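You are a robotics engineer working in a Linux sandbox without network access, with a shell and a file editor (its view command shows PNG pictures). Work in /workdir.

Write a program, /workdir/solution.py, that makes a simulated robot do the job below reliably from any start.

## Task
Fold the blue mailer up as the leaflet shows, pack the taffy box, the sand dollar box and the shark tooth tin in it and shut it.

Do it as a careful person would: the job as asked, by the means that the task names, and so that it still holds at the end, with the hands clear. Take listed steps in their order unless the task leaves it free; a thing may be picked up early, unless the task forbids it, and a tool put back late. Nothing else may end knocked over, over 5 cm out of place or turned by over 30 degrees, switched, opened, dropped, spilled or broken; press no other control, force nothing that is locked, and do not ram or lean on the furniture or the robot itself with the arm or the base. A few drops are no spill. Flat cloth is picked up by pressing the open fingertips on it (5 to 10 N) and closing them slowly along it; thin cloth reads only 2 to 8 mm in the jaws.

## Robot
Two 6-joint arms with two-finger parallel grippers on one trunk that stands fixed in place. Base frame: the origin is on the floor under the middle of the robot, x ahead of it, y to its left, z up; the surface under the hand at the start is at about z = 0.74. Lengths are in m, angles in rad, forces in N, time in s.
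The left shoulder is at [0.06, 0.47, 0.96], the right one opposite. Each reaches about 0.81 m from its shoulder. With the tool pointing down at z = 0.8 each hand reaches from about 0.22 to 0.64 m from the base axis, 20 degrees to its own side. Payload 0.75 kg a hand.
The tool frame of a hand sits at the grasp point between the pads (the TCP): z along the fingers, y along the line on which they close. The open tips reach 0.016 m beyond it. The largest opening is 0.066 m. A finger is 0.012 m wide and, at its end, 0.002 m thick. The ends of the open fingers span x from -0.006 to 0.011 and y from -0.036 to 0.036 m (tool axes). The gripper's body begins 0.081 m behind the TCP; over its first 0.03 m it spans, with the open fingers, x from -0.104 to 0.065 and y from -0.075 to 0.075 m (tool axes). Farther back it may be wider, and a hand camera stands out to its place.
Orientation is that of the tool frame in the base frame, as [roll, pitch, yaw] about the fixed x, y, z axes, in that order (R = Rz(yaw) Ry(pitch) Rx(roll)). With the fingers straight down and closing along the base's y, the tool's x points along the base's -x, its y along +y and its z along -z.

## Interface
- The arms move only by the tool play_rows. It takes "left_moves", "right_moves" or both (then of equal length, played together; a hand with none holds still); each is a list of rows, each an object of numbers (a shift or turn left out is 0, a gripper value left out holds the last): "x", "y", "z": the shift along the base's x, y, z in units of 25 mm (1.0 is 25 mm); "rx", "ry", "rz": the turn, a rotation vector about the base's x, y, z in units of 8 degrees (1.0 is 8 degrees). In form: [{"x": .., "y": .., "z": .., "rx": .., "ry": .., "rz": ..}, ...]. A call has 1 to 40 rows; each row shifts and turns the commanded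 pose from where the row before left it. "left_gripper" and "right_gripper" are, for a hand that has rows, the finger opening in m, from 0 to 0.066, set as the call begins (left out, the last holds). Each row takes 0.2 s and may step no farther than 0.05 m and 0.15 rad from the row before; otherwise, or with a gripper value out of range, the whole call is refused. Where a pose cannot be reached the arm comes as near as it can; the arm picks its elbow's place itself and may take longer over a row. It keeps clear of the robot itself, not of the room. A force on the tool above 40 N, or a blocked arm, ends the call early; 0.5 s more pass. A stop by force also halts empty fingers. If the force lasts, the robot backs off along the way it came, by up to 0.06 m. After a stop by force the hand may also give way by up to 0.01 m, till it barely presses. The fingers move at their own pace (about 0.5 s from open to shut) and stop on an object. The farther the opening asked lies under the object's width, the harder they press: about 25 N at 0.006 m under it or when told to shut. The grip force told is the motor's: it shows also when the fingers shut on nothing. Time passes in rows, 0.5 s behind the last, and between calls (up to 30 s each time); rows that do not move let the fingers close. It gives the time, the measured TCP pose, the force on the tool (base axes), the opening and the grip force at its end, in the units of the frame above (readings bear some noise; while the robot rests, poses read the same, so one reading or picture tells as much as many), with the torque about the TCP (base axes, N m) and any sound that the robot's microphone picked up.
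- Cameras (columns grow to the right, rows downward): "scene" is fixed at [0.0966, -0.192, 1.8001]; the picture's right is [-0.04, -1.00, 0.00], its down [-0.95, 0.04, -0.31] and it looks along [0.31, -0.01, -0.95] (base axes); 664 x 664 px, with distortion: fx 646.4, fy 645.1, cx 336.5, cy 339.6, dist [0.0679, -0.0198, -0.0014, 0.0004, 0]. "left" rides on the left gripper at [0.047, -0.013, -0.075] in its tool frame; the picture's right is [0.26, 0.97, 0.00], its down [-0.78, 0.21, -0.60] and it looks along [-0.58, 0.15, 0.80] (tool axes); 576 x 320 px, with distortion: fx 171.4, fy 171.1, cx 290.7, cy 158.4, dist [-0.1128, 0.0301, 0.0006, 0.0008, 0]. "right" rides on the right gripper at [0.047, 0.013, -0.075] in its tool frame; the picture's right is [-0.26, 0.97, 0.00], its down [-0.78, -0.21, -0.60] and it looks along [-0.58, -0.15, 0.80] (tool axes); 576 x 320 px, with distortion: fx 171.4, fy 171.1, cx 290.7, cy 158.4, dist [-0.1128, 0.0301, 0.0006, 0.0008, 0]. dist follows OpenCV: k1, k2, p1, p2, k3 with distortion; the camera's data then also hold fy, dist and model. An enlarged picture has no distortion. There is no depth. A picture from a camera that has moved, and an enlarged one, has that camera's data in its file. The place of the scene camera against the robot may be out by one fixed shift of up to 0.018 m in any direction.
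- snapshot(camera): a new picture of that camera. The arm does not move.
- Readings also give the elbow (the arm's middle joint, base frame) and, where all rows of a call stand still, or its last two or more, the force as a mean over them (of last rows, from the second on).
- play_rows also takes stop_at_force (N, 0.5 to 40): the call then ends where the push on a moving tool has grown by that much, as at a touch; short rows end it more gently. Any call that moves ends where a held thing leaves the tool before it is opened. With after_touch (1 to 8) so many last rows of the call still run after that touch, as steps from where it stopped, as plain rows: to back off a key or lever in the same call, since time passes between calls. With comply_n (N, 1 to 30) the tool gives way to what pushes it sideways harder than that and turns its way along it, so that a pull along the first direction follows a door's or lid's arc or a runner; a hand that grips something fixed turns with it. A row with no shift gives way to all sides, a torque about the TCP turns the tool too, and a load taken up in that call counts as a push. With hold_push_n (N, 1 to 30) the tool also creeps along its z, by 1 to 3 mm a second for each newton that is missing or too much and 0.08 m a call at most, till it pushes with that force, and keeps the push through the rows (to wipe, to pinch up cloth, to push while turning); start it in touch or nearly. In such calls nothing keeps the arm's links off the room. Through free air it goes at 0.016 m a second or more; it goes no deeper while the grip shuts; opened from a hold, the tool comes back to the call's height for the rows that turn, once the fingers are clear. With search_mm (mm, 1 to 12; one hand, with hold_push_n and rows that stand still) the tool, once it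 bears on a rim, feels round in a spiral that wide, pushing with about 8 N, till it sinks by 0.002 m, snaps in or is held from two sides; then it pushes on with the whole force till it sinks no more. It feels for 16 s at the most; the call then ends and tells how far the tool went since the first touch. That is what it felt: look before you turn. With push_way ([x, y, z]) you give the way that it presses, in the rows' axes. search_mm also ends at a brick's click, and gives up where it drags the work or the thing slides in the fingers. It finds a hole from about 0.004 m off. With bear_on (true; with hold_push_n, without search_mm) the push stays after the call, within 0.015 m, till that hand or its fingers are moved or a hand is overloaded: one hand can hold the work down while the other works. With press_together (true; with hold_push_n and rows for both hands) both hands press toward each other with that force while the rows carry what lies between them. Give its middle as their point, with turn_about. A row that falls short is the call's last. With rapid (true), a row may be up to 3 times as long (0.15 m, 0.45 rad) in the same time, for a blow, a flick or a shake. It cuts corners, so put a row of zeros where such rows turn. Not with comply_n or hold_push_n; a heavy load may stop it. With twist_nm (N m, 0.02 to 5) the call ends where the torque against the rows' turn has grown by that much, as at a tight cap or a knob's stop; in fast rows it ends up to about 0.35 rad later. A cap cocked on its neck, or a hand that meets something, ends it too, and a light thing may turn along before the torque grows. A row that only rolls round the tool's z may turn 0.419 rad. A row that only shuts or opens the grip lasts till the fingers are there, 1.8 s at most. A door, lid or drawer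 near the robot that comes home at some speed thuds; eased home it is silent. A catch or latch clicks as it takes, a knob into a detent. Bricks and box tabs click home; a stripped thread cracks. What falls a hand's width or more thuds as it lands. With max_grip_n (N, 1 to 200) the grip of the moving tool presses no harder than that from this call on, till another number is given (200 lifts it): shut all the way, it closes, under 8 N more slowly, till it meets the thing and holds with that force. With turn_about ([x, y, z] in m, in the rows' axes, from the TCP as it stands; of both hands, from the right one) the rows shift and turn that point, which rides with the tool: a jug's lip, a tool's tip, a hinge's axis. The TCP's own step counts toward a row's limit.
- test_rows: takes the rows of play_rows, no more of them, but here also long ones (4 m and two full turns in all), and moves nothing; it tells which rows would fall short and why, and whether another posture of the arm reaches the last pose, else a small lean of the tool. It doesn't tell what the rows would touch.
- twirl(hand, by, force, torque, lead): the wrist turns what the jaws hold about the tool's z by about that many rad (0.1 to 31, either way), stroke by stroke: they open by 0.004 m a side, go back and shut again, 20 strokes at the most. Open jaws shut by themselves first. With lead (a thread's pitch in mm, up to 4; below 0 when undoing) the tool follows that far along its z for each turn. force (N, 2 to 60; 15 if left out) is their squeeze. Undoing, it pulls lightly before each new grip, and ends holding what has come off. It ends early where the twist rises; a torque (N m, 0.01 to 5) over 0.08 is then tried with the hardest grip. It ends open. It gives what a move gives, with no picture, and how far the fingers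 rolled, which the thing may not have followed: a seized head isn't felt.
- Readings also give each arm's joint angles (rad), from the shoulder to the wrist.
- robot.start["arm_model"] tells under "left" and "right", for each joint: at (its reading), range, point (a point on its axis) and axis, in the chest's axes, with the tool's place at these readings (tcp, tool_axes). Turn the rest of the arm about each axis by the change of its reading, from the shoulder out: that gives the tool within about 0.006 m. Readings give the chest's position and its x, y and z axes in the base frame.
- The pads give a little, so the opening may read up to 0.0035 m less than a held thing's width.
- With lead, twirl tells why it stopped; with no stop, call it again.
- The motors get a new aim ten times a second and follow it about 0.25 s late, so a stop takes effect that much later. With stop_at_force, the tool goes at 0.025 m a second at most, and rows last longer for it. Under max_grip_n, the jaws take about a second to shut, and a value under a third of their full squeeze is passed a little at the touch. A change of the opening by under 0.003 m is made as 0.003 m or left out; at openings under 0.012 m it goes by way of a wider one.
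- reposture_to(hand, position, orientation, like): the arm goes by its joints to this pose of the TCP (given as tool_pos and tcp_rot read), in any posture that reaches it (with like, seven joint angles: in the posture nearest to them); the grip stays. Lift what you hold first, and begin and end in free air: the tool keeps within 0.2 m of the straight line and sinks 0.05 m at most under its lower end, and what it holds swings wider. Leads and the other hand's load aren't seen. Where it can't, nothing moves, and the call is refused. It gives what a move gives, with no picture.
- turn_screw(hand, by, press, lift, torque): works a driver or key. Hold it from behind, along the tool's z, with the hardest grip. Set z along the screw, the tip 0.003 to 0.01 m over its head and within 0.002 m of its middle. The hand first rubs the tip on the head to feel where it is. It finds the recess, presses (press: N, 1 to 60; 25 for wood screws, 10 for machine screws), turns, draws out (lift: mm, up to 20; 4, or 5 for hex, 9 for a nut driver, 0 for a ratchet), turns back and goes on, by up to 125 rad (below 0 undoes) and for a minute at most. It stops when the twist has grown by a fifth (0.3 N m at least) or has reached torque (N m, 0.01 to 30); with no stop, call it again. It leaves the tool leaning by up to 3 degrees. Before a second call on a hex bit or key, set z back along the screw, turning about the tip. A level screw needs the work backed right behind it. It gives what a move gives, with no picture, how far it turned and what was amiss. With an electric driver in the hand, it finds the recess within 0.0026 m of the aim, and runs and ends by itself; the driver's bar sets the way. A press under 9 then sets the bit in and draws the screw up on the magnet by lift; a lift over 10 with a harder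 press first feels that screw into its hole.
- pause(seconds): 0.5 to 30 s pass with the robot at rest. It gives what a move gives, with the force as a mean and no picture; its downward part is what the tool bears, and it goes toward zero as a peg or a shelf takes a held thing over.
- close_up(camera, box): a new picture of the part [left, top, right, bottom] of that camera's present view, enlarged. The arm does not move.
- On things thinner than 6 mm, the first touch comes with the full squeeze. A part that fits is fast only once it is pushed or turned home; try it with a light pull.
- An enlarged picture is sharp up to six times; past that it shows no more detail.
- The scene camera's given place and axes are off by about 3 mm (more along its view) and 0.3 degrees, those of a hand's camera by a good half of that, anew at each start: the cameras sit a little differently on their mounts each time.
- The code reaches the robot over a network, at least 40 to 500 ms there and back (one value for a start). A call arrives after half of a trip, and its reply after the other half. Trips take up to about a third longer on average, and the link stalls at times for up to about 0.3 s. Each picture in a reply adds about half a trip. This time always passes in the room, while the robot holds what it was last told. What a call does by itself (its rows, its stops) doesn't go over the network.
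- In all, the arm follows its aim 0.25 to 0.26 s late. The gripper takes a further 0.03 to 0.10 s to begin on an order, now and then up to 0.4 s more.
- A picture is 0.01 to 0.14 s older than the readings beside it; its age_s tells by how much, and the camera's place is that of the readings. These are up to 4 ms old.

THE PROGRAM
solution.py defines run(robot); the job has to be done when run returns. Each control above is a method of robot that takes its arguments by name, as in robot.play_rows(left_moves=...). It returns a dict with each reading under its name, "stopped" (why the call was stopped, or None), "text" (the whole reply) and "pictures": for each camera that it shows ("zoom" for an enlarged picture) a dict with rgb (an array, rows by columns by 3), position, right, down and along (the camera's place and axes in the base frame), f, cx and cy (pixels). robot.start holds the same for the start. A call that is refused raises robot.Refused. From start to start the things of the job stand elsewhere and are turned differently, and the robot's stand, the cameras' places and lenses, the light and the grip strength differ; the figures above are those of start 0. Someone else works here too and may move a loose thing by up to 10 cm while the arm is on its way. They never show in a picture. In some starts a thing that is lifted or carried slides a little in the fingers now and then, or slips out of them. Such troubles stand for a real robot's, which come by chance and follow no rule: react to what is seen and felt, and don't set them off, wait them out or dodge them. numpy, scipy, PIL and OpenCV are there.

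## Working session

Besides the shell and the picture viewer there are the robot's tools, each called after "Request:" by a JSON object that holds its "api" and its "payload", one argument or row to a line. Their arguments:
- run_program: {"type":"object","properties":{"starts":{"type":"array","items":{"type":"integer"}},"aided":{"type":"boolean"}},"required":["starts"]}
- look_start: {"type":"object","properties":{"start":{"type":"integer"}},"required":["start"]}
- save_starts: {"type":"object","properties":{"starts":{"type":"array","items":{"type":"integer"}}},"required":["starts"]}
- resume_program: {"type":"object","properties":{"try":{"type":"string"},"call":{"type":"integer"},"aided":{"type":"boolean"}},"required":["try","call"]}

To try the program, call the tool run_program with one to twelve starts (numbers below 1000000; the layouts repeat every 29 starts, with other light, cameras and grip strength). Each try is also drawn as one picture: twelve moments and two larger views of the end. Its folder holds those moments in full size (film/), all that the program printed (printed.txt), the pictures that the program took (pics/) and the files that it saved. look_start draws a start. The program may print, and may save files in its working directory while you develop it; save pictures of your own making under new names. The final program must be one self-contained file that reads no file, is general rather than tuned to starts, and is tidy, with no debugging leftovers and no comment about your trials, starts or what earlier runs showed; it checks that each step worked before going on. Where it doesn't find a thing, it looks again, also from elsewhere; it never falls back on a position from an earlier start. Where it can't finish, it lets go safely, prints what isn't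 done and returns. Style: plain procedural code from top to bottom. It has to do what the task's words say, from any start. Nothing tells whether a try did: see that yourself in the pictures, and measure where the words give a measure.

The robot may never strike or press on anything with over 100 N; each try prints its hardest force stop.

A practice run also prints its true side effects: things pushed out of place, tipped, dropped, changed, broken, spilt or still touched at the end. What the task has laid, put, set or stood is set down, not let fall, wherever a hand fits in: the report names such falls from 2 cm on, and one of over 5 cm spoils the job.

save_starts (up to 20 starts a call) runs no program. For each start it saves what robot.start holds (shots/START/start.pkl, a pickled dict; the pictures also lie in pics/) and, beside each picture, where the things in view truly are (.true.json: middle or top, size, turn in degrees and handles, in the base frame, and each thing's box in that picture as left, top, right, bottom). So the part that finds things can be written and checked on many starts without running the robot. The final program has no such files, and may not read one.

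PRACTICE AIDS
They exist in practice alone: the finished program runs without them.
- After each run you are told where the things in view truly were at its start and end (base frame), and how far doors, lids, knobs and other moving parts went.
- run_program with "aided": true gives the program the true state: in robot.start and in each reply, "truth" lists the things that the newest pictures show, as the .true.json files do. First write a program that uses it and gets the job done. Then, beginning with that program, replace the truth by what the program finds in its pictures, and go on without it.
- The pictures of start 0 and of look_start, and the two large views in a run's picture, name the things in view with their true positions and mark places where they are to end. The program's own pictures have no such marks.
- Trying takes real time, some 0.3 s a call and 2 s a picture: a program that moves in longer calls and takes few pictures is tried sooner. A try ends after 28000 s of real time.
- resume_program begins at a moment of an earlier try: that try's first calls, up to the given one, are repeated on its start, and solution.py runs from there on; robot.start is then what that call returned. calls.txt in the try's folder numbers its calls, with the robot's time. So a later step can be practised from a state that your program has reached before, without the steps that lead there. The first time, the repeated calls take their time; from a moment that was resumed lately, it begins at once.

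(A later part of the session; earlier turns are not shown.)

```bash
cd /workdir && for f in e12.py e13.py e14.py e15.py e16.py e17.py e18.py e19.py e20.py; do echo "=== $f"; cat $f; done | cut -c1-220 | head -220; ls runs | tail -30
```

```text
=== e12.py
def run(robot):
    restore(robot,'/workdir/runs/034_start219/ck_PB.pkl'); S['reply']=robot.start
    for s,W,H in ((-1,'left','right'),(1,'right','left')):
        az=90+90*s
        if s>0: rise(W,.1)
        if s<0: rise(W,.04)
        glide({W:at((170*s,0,90),chisel(az,45,s))},grip={W:0})
        hold(H,(42*s,-3,3),about('x',6)@chisel(az+180,60,s),17,.08); show('hold',H)
        for end,k in ((-1,'F'),(1,'B')):
            peek(None); truebox(); wall=S['tang'].get(k,85); E=lambda b:about('x',12)@chisel(az-s*end*np.interp(b,(60,150),(0,15)),40,s)
            first=on_ear(s,end,wall,-30,E(0),0)
            move({W:[at((155*s,0,45),E(0)),at((155*s,end*78,35),E(0)),first]}); trim(W)
            for bs in ((-5,15,35),(55,75),(95,115),(135,152)):
                move({W:[on_ear(s,end,wall,b,E(b),np.interp(b,(-5,15),(0,3))) for b in bs]},step=.012); show('ear%d'%bs[-1],W)
            wait(4); show('held',H)
            if s<0: peek('ear',.3,(s*.05,0,.04))
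            move({W:[on_ear(s,end,wall,b,E(b),0) for b in (130,105,80,60)]},step=.02); show('back',W)
        move({W:[at((160*s,20,70),E(0))]})
        if s<0: rise(H,.1)
    peek('ears',.4); truebox(True); ckpt('E')
=== e13.py
def on_inner(s, roll, radius, R, tip, force, v=0):
    top, a = np.radians(min(roll, 90)), np.radians(roll)
    along, across = np.array([-s * np.sin(a), 0, np.cos(a)]), np.array([-s * np.cos(a), 0, -np.sin(a)])
    hinge = np.array([s * (88.3 - 6.8 * np.sin(top)), v, 59.5 + 6.8 * np.cos(top)])
    return at(hinge + radius * along - 2 * across, R, tip, force * across)
def ears():
    for s,W,H in ((-1,'left','right'),(1,'right','left')):
        az=90+90*s
        if s>0: rise(W,.1)
        if s<0: rise(W,.04)
        glide({W:at((170*s,0,90),chisel(az,45,s))},grip={W:0})
        hold(H,(38*s,-3,3),about('x',6)@chisel(az+180,60,s),17,.08); show('hold',H)
        for end,k in ((-1,'F'),(1,'B')):
            wall=82; E=lambda b:about('x',12)@chisel(az-s*end*np.interp(b,(60,150),(0,15)),46,s)
            first=on_ear(s,end,wall,-30,E(0),0)
            move({W:[at((160*s,0,35),E(0)),at((155*s,end*75,25),E(0)),first]}); trim(W)
            for bs in ((-5,15,35),(55,75,95,115,135,152)):
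                move({W:[on_ear(s,end,wall,b,E(b),np.interp(b,(-5,15),(0,3))) for b in bs]},step=.012); show('ear%d'%bs[-1],W)
            wait(3)
            move({W:[on_ear(s,end,wall,b,E(b),0) for b in (130,105,80,60)]},step=.02); show('back',W)
        move({W:[at((160*s,20,70),E(0))]})
        if s<0: rise(H,.1)
    peek('ears',.4); truebox(True); ckpt('E')
def run(robot):
    restore(robot,'/workdir/runs/034_start219/ck_PB.pkl'); S['reply']=robot.start
    ears()
    s,W,H=1,'right','left'; az=180
    rise(H,.01); hold(H,(-15*s,-5,3),about('x',6)@chisel(az+180,66,s),17,.02); show('hold',H); peek(None); truebox(True)
    hg,out=(88.3*s,-22),(s,0); side=-s; E=lambda el:chisel(az,el,side)
    pry(W,hg,out,120.5,side,6,24); tip=slip_under(W,hg,out,120.5,side,.036,10)
    move({W:[on_flap(hg,out,b,r,E(el),tip,2,1) for b,r,el in ((8,108,45),(20,106,42),(35,104,40),(50,104,40),(65,104,45),(80,104,50),(97,104,55))]},step=.02); show('up',W,tip); wait(2); peek('up',.35,(.05,0,.05)); ckpt('
    move({W:[on_flap(hg,out,b,r,E(el),tip) for b,r,el in ((80,106,50),(60,108,45),(45,112,42),(38,140,42))]}); show('off',W,tip)
    w=.048; tip=rear_tip(-side,w); E=lambda el:chisel(az,el,side)
    move({W:[at((205*s,0,70),E(50),tip),at((160*s,0,62),E(50),tip)]},grip={W:w}); trim(W); show('pre',W,tip); peek('pre',.35,(.05,0,.05)); ckpt('O2')
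=== e14.py
def on_inner(s, roll, radius, R, tip, force, v=0):
    top, a = np.radians(min(roll, 90)), np.radians(roll)
    along, across = np.array([-s * np.sin(a), 0, np.cos(a)]), np.array([-s * np.cos(a), 0, -np.sin(a)])
    hinge = np.array([s * (88.3 - 6.8 * np.sin(top)), v, 59.5 + 6.8 * np.cos(top)])
    return at(hinge + radius * along - 2 * across, R, tip, force * across)
def ears():
    for s,W,H in ((-1,'left','right'),(1,'right','left')):
        az=90+90*s
        if s>0: rise(W,.1)
        if s<0: rise(W,.04)
        glide({W:at((170*s,0,90),chisel(az,45,s))},grip={W:0})
        hold(H,(38*s,-3,3),about('x',6)@chisel(az+180,60,s),17,.08); show('hold',H)
        for end,k in ((-1,'F'),(1,'B')):
            wall=82; E=lambda b:about('x',12)@chisel(az-s*end*np.interp(b,(60,150),(0,15)),46,s)
            first=on_ear(s,end,wall,-30,E(0),0)
            move({W:[at((160*s,0,35),E(0)),at((155*s,end*75,25),E(0)),first]}); trim(W)
            for bs in ((-5,15,35),(55,75,95,115,135,152)):
                move({W:[on_ear(s,end,wall,b,E(b),np.interp(b,(-5,15),(0,3))) for b in bs]},step=.012); show('ear%d'%bs[-1],W)
            wait(3)
            move({W:[on_ear(s,end,wall,b,E(b),0) for b in (130,105,80,60)]},step=.02); show('back',W)
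        move({W:[at((160*s,20,70),E(0))]})
        if s<0: rise(H,.1)
    peek('ears',.4); truebox(True); ckpt('E')
def run(robot):
    restore(robot,'/workdir/runs/036_start219/ck_E.pkl'); S['reply']=robot.start; S['dryA']=dict(F=80,B=82,Lid=-20,lFE=88,lBE=88,rFE=88,rBE=88)
    s,W,H=1,'right','left'; az=180
    rise(H,.01); hold(H,(-15*s,-5,3),about('x',6)@chisel(az+180,66,s),17,.02); show('hold',H); peek(None); truebox(True)
    hg,out=(88.3*s,-22),(s,0); side=s; E=lambda el:chisel(az,el,side)
    pry(W,hg,out,120.5,side,5,37,9); tip=slip_under(W,hg,out,120.5,side,.036,12)
    move({W:[on_flap(hg,out,b,r,E(el),tip,2,0) for b,r,el in ((8,106,45),(20,102,42),(35,100,40),(50,100,40),(65,100,45),(80,100,50),(104,100,55))]},step=.02); show('up',W,tip); wait(2); peek('up',.35,(.05,0,.05)); ckpt(
    move({W:[on_flap(hg,out,b,r,E(el),tip) for b,r,el in ((80,106,50),(60,108,45),(45,112,42),(38,140,42))]}); show('off',W,tip)
    w=.048; tip=rear_tip(-side,w)
    move({W:[at((205*s,0,70),E(50),tip),at((170*s,0,62),E(50),tip)]},grip={W:w}); trim(W); show('pre',W,tip); peek('pre',.35,(.05,0,.05)); ckpt('O2')
=== e15.py
def on_inner(s, roll, radius, R, tip, force, v=0):
    top, a = np.radians(min(roll, 90)), np.radians(roll)
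    along, across = np.array([-s * np.sin(a), 0, np.cos(a)]), np.array([-s * np.cos(a), 0, -np.sin(a)])
    hinge = np.array([s * (88.3 - 6.8 * np.sin(top)), v, 59.5 + 6.8 * np.cos(top)])
    return at(hinge + radius * along - 2 * across, R, tip, force * across)
def ears():
    for s,W,H in ((-1,'left','right'),(1,'right','left')):
        az=90+90*s
        if s>0: rise(W,.1)
        if s<0: rise(W,.04)
        glide({W:at((170*s,0,90),chisel(az,45,s))},grip={W:0})
        hold(H,(38*s,-3,3),about('x',6)@chisel(az+180,60,s),17,.08); show('hold',H)
        for end,k in ((-1,'F'),(1,'B')):
            wall=82; E=lambda b:about('x',12)@chisel(az-s*end*np.interp(b,(60,150),(0,15)),46,s)
            first=on_ear(s,end,wall,-30,E(0),0)
            move({W:[at((160*s,0,35),E(0)),at((155*s,end*75,25),E(0)),first]}); trim(W)
            for bs in ((-5,15,35),(55,75,95,115,135,152)):
                move({W:[on_ear(s,end,wall,b,E(b),np.interp(b,(-5,15),(0,3))) for b in bs]},step=.012); show('ear%d'%bs[-1],W)
            wait(3)
            move({W:[on_ear(s,end,wall,b,E(b),0) for b in (130,105,80,60)]},step=.02); show('back',W)
        move({W:[at((160*s,20,70),E(0))]})
        if s<0: rise(H,.1)
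    peek('ears',.4); truebox(True); ckpt('E')
def run(robot):
    restore(robot,'/workdir/runs/036_start219/ck_E.pkl'); S['reply']=robot.start; S['dryA']=dict(F=80,B=82,Lid=-20,lFE=88,lBE=88,rFE=88,rBE=88)
    s,W,H=1,'right','left'; az=180
    rise(H,.01); hold(H,(-15*s,-5,3),about('x',6)@chisel(az+180,66,s),17,.02); show('hold',H); peek(None); truebox(True)
    hg,out=(88.3*s,-22),(s,0); side=s; E=lambda el:chisel(az,el,side)
    pry(W,(146.3*s,-22),out,62.5,side,9,45,.5)
    tip=rear_tip(side,.036)
    move({W:[at((225*s,-22,20),E(45),tip),at((218*s,-22,7),E(45),tip)]},grip={W:.036}); trim(W)
    for u,w in ((213,3),(207,3),(201,3),(196,5)):
        move({W:[at((u*s,-22,w),E(45),tip)]},step=.004); show('under',W,tip)
    move({W:[on_flap(hg,out,b,r,E(el),tip,2,0) for b,r,el in ((8,106,45),(20,102,42),(35,100,40),(50,100,40),(65,100,45),(80,100,50),(104,100,55))]},step=.02); show('up',W,tip); wait(2); ckpt('O')
    move({W:[on_flap(hg,out,b,r,E(el),tip) for b,r,el in ((80,106,50),(60,108,45),(45,112,42),(38,140,42))]}); show('off',W,tip)
    w=.048; tip=rear_tip(-side,w)
    move({W:[at((205*s,0,70),E(50),tip),at((170*s,0,62),E(50),tip)]},grip={W:w}); trim(W); show('pre',W,tip); ckpt('O2')
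    move({W:[on_flap((88.3*s,0),out,b,100,E(50),tip,2) for b in (55,70,85)]}); show('o85',W,tip)
    for roll,r,el in ((20,36,50),(45,36,55),(65,36,60),(85,36,66)):
        move({W:[on_inner(s,roll,r,E(el),tip,4.5)]},step=.015); show('roll%d'%roll,W,tip)
    peek('roll',.3,(.05,0,.05)); ckpt('R')
    rise(H,.05,.1); show('alone',W,tip)
    for roll,r,el in ((100,36,78),(112,39,90),(122,43,90),(130,48,90)):
        move({W:[on_inner(s,roll,r,E(el),tip,4.5)]},step=.015); show('roll%d'%roll,W,tip)
    peek('roll',.3,(.05,0,.05)); ckpt('R2')
    move({W:[at((u*s,0,w_),E(90),(3,0,15),-2*UP) for u,w_ in ((70,27),(76,25),(82,22),(85,20),(85,18),(85,18))]},grip={W:0},max_grip_n=24); show('pinch',W); log(S['reply']['text'][-300:])
    peek('pinch',.3,(.05,0,.05))
    move({W:[at((85*s,0,18),E(90))]*2+[at((85*s,0,90),E(90))]},grip={W:.03},max_grip_n=200); show('open',W); peek('open',.3,(.05,0,.05)); ckpt('S1')
=== e16.py
def on_inner(s, roll, radius, R, tip, force, v=0):
    top, a = np.radians(min(roll, 90)), np.radians(roll)
    along, across = np.array([-s * np.sin(a), 0, np.cos(a)]), np.array([-s * np.cos(a), 0, -np.sin(a)])
    hinge = np.array([s * (88.3 - 6.8 * np.sin(top)), v, 59.5 + 6.8 * np.cos(top)])
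    return at(hinge + radius * along - 2 * across, R, tip, force * across)
def ears():
    for s,W,H in ((-1,'left','right'),(1,'right','left')):
        az=90+90*s
        if s>0: rise(W,.1)
        if s<0: rise(W,.04)
        glide({W:at((170*s,0,90),chisel(az,45,s))},grip={W:0})
        hold(H,(38*s,-3,3),about('x',6)@chisel(az+180,60,s),17,.08); show('hold',H)
        for end,k in ((-1,'F'),(1,'B')):
            wall=82; E=lambda b:about('x',12)@chisel(az-s*end*np.interp(b,(60,150),(0,15)),46,s)
            first=on_ear(s,end,wall,-30,E(0),0)
            move({W:[at((160*s,0,35),E(0)),at((155*s,end*75,25),E(0)),first]}); trim(W)
            for bs in ((-5,15,35),(55,75,95,115,135,152)):
                move({W:[on_ear(s,end,wall,b,E(b),np.interp(b,(-5,15),(0,3))) for b in bs]},step=.012); show('ear%d'%bs[-1],W)
            wait(3)
            move({W:[on_ear(s,end,wall,b,E(b),0) for b in (130,105,80,60)]},step=.02); show('back',W)
        move({W:[at((160*s,20,70),E(0))]})
        if s<0: rise(H,.1)
    peek('ears',.4); truebox(True); ckpt('E')
def run(robot):
    restore(robot,'/workdir/runs/038_start219/ck_O2.pkl'); S['reply']=robot.start; S['dryA']=dict(F=80,B=82,Lid=-20,lFE=88,lBE=88,rFE=88,rBE=88)
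    s,W,H=1,'right','left'; az=180
    hg,out=(88.3*s,-22),(s,0); side=s; E=lambda el:chisel(az,el,side)
    w=.048; tip=rear_tip(-side,w)
    move({W:[on_flap((88.3*s,0),out,b,r,E(50),tip,2) for b,r in ((45,90),(60,84),(75,80),(85,80))]}); show('o85',W,tip)
    for roll,r,el in ((30,15,50),(55,15,55),(80,15,60),(105,16,66)):
        move({W:[on_inner(s,roll,r,E(el),tip,9)]},step=.015); show('roll%d'%roll,W,tip)
    ckpt('R')
    rise(H,.05,.1); show('alone',W,tip)
    for roll,r,el,f in ((108,26,78,6),(114,38,90,4.5),(122,43,90,4),(130,48,90,4)):
        move({W:[on_inner(s,roll,r,E(el),tip,f)]},step=.015); show('roll%d'%roll,W,tip)
    ckpt('R2')
    move({W:[at((u*s,0,w_),E(90),(3,0,15),-2*UP) for u,w_ in ((70,27),(76,25),(82,22),(85,20),(85,18),(85,18))]},grip={W:0},max_grip_n=24); show('pinch',W); log({k:v for k,v in S['reply'].items() if 'sound' in k or 'forc
    peek('pinch',.3,(.05,0,.05))
    move({W:[at((85*s,0,18),E(90))]*2},grip={W:.05},max_grip_n=200); show('open',W)
    move({W:[at((85*s,0,100),E(90))]}); peek('open',.3,(.05,0,.05)); ckpt('S1')
=== e17.py
def run(robot):
    restore(robot,'/workdir/runs/040_start219/ck_F.pkl'); S['reply']=robot.start
    fold_back('left','right'); S['tang'].setdefault('F',75); ckpt('B')
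    glide({'right':home('right')})
    carry('left',(np.array([.38,0,.74]),about('z',-90)),-1); look(); ckpt('PB')
    S['dryA']=dict(F=85,B=88,Lid=-25)
    fold_ears('left'); rise('right',.1); rise('left',.1); look()
    fold_ears('right'); look(); ckpt('E')
    right_walls('right'); rise('left',.01); ckpt('W')
    fold_side('right'); peek('side',.3,(.05,0,.05)); ckpt('S1')
=== e18.py
def run(robot):
    restore(robot,'/workdir/runs/043_start219/ck_Rr.pkl'); S['reply']=robot.start
    hand='right'; s=1
    lean = lambda elevation: about("x", np.interp(elevation, (45, 66), (0, 16))) @ chisel(90 + 90 * s, elevation, s)
    R=lean(90)
    move({hand: [at((u * s, 0, w), R, push=-2 * UP) for u, w in ((70, 27), (76, 25), (82, 22), (85, 20), (85, 18), (85, 18))]},
         grip={hand: 0}, max_grip_n=24)
    seat_tab(hand,R); look(); ckpt('S1')
    glide({'left':at((-200,-22,90),chisel(0,80,-1))})
    fold_side('left',.08); peek('side',.3,(-.0,0,.05)); ckpt('S2')
=== e19.py
def lidangle():
    look(); A=S['tang']; return A.get('B',89)+A.get('Lid',-25)
def run(robot):
    restore(robot,'/workdir/runs/048_start219/ck_H.pkl'); S['reply']=robot.start
    S['dryA']=dict(F=89,B=89,Lid=60,Tuck=100,lW=100,rW=100,rO=90,rT=90,rI=90,lO=90,lT=90,lI=90,lFE=90,rFE=90,lBE=90,rBE=90)
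    lower_lid('left',62); lid=lidangle(); ckpt('Lo')
    tuck_in('left',lid if lid>100 else 120,S['tang'].get('Tuck',64)); peek('in',.35,(0,0,.08)); ckpt('In')
    rise('right'); wait(20); peek('end',.25,(0,0,.05))
=== e20.py
def pack(name, hand, place, yaw, u, floor):
    s = -SIDE[hand]
    tilt = 7 if u * s < 0 else 0
    want = chisel(90 + 90 * s, 90 - tilt, s)
    want = aim(want[:, 2], (-s, 0, 0))
    want = S['box'][1] @ want
    opts = [about('z', yaw + k - np.degrees(rotvec(S['box'][1])[2])) @ want for k in ((0, 180) if floor < 10 else (0, 90, 180, 270))]
    R = min(opts, key=lambda R: abs(inverse(hand, np.r_[place, .76], R)[5]) + 10 * (strain(hand, np.r_[place, .76], R) > 1))
028_start219
029_start219
030_start219
031_start219
032_start219
033_start219
034_start219
035_start219
036_start219
037_start219
038_start219
039_start219
040_start219
041_start219
042_start219
043_start219
044_start219
045_start219
046_start219
047_start219
048_start219
049_start219
050_start219
051_start219
052_start0
052_start12
052_start15
052_start21
052_start5
052_start9
```

View /workdir/start0/pics/000_scene.png

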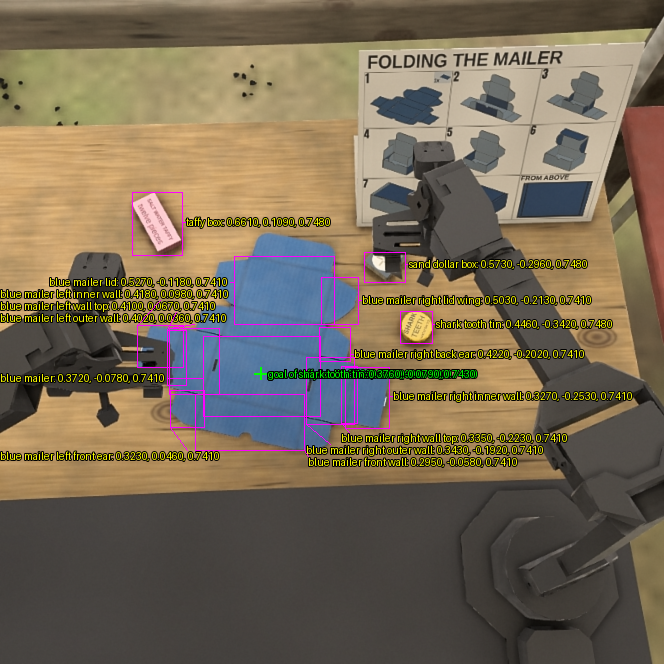

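```bash
cd /workdir && ls runs/047_start219 runs/051_start219 | head -60; for r in 046 047 048 049 050 051; do echo "=== $r"; f=$(ls runs/${r}_start219/*.py 2>/dev/null | head -1); [ -n "$f" ] && sed -n '/^def run/,$p' $f | cut -c1-240; done
```

```text
runs/047_start219:
calls.txt
ck_H.pkl
ck_In.pkl
ck_K.pkl
ck_Lo.pkl
ck_Wg.pkl
film
film.png
log.txt
pics
printed.txt
solution.py
z05_wings.png
z06_low.png
z07_in.png
z08_end.png

runs/051_start219:
calls.txt
ck_Pk.pkl
film
film.png
log.txt
pics
printed.txt
solution.py
z06_a.png
z07_packed.png
z08_l.png
z09_r.png
=== 046
def run(robot):
    restore(robot,'/workdir/runs/043_start219/ck_Rr.pkl'); S['reply']=robot.start
    hand='right'; s=1
    lean = lambda elevation: about("x", np.interp(elevation, (45, 66), (0, 16))) @ chisel(90 + 90 * s, elevation, s)
    R=lean(90)
    move({hand: [at((u * s, 0, w), R, push=-2 * UP) for u, w in ((70, 27), (76, 25), (82, 22), (85, 20), (85, 18), (85, 18))]},
         grip={hand: 0}, max_grip_n=24)
    seat_tab(hand,R); look(); ckpt('S1')
    glide({'left':at((-200,-22,90),chisel(0,80,-1))})
    fold_side('left',.08); peek('side',.3,(-.0,0,.05)); ckpt('S2')
=== 047
def run(robot):
    restore(robot,'/workdir/runs/046_start219/ck_S2.pkl'); S['reply']=robot.start
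    S['dryA']=dict(F=89,B=89,Lid=-22,rO=90,rT=90,rI=90,lO=90,lT=90,lI=90,lFE=90,rFE=90,lBE=90,rBE=90)
    glide({'right':at((230,0,170),chisel(180,45,1))})
    hold_floor('left'); crease_tuck('right',lidangle()); ckpt('K')
    S['dryA'].update(Tuck=60,rW=90)
    fold_wing('right',lidangle()); rise('left',.11); glide({'left':at((-230,0,170),chisel(0,45,-1))}); rise('right',.06)
    S['dryA'].update(lW=90)
    hold_floor('right'); fold_wing('left',lidangle()); rise('right',.12); peek('wings',.35,(0,.03,.08)); ckpt('Wg')
    S['dryA'].update(Lid=-28)
    glide({'right':at((200,-20,150),chisel(180,60,1))})
    hold_wall('right'); lid=lidangle(); ckpt('H'); S['dryA'].update(Lid=60,Tuck=100)
    lower_lid('left',lid); peek('low',.35,(0,0,.08)); lid=lidangle(); ckpt('Lo')
    tuck_in('left',lid if lid>100 else 130,S['tang'].get('Tuck',58)); peek('in',.35,(0,0,.08)); ckpt('In')
    S['dryA'].update(Lid=90,Tuck=90)
    press_lid('left'); rise('right'); wait(10); peek('end',.35,(0,0,.05))
=== 048
def run(robot):
    restore(robot,'/workdir/runs/047_start219/ck_Wg.pkl'); S['reply']=robot.start
    S['dryA']=dict(F=89,B=89,Lid=-27,Tuck=60,lW=100,rW=100,rO=90,rT=90,rI=90,lO=90,lT=90,lI=90,lFE=90,rFE=90,lBE=90,rBE=90)
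    glide({'right':at((200,-20,150),chisel(180,60,1))}); look()
    hold_wall('right'); lid=lidangle(); ckpt('H'); S['dryA'].update(Lid=60,Tuck=100)
    lower_lid('left',62,60); peek('low',.35,(0,0,.08)); lid=lidangle(); ckpt('Lo')
    tuck_in('left',lid if lid>100 else 130,S['tang'].get('Tuck',58)); peek('in',.35,(0,0,.08)); ckpt('In')
    S['dryA'].update(Lid=90,Tuck=90)
    press_lid('left'); rise('right'); wait(10); peek('end',.35,(0,0,.05))
=== 049
def run(robot):
    restore(robot,'/workdir/runs/048_start219/ck_H.pkl'); S['reply']=robot.start
    S['dryA']=dict(F=89,B=89,Lid=60,Tuck=100,lW=100,rW=100,rO=90,rT=90,rI=90,lO=90,lT=90,lI=90,lFE=90,rFE=90,lBE=90,rBE=90)
    lower_lid('left',62,60); lid=lidangle(); ckpt('Lo')
    tuck_in('left',lid if lid>100 else 120,S['tang'].get('Tuck',64)); peek('in',.35,(0,0,.08)); ckpt('In')
    rise('right'); wait(20); peek('end',.25,(0,0,.05))
=== 050
def run(robot):
    restore(robot,'/workdir/runs/048_start219/ck_H.pkl'); S['reply']=robot.start
    S['dryA']=dict(F=89,B=89,Lid=60,Tuck=100,lW=100,rW=100,rO=90,rT=90,rI=90,lO=90,lT=90,lI=90,lFE=90,rFE=90,lBE=90,rBE=90)
    lower_lid('left',62); lid=lidangle(); ckpt('Lo')
    tuck_in('left',lid if lid>100 else 120,S['tang'].get('Tuck',64)); peek('in',.35,(0,0,.08)); ckpt('In')
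    rise('right'); wait(20); peek('end',.25,(0,0,.05))
=== 051
def run(robot):
    restore(robot,'/workdir/runs/047_start219/ck_Wg.pkl'); S['reply']=robot.start
    S['dryA']=dict(F=89,B=89,Lid=-27,Tuck=60,lW=100,rW=100,rO=90,rT=90,rI=90,lO=90,lT=90,lI=90,lFE=90,rFE=90,lBE=90,rBE=90)
    glide({'right': at((230,-45,150), chisel(180,80,1)), 'left': at((-230,-45,150), chisel(0,80,-1))})
    peek('a',1.0); truebox(); T=S['T']
    if 'taffy box' not in T: T={n:dict(centre=c,yaw=90) for n,c in (('taffy box',(.42,.42)),('sand dollar box',(.343,-.431)),('shark tooth tin',(.462,-.433)))}
    for name,hand,u,floor in (('taffy box','left',0,3),('sand dollar box','right',-29,19),('shark tooth tin','right',29,19)):
        t=T[name]; pack(name,hand,t['centre'][:2],t['yaw'] if name[1]!='h' else -90,u,floor)
    peek('packed',.3,(0,0,.04)); ckpt('Pk'); hpic('left','l'); hpic('right','r')
```

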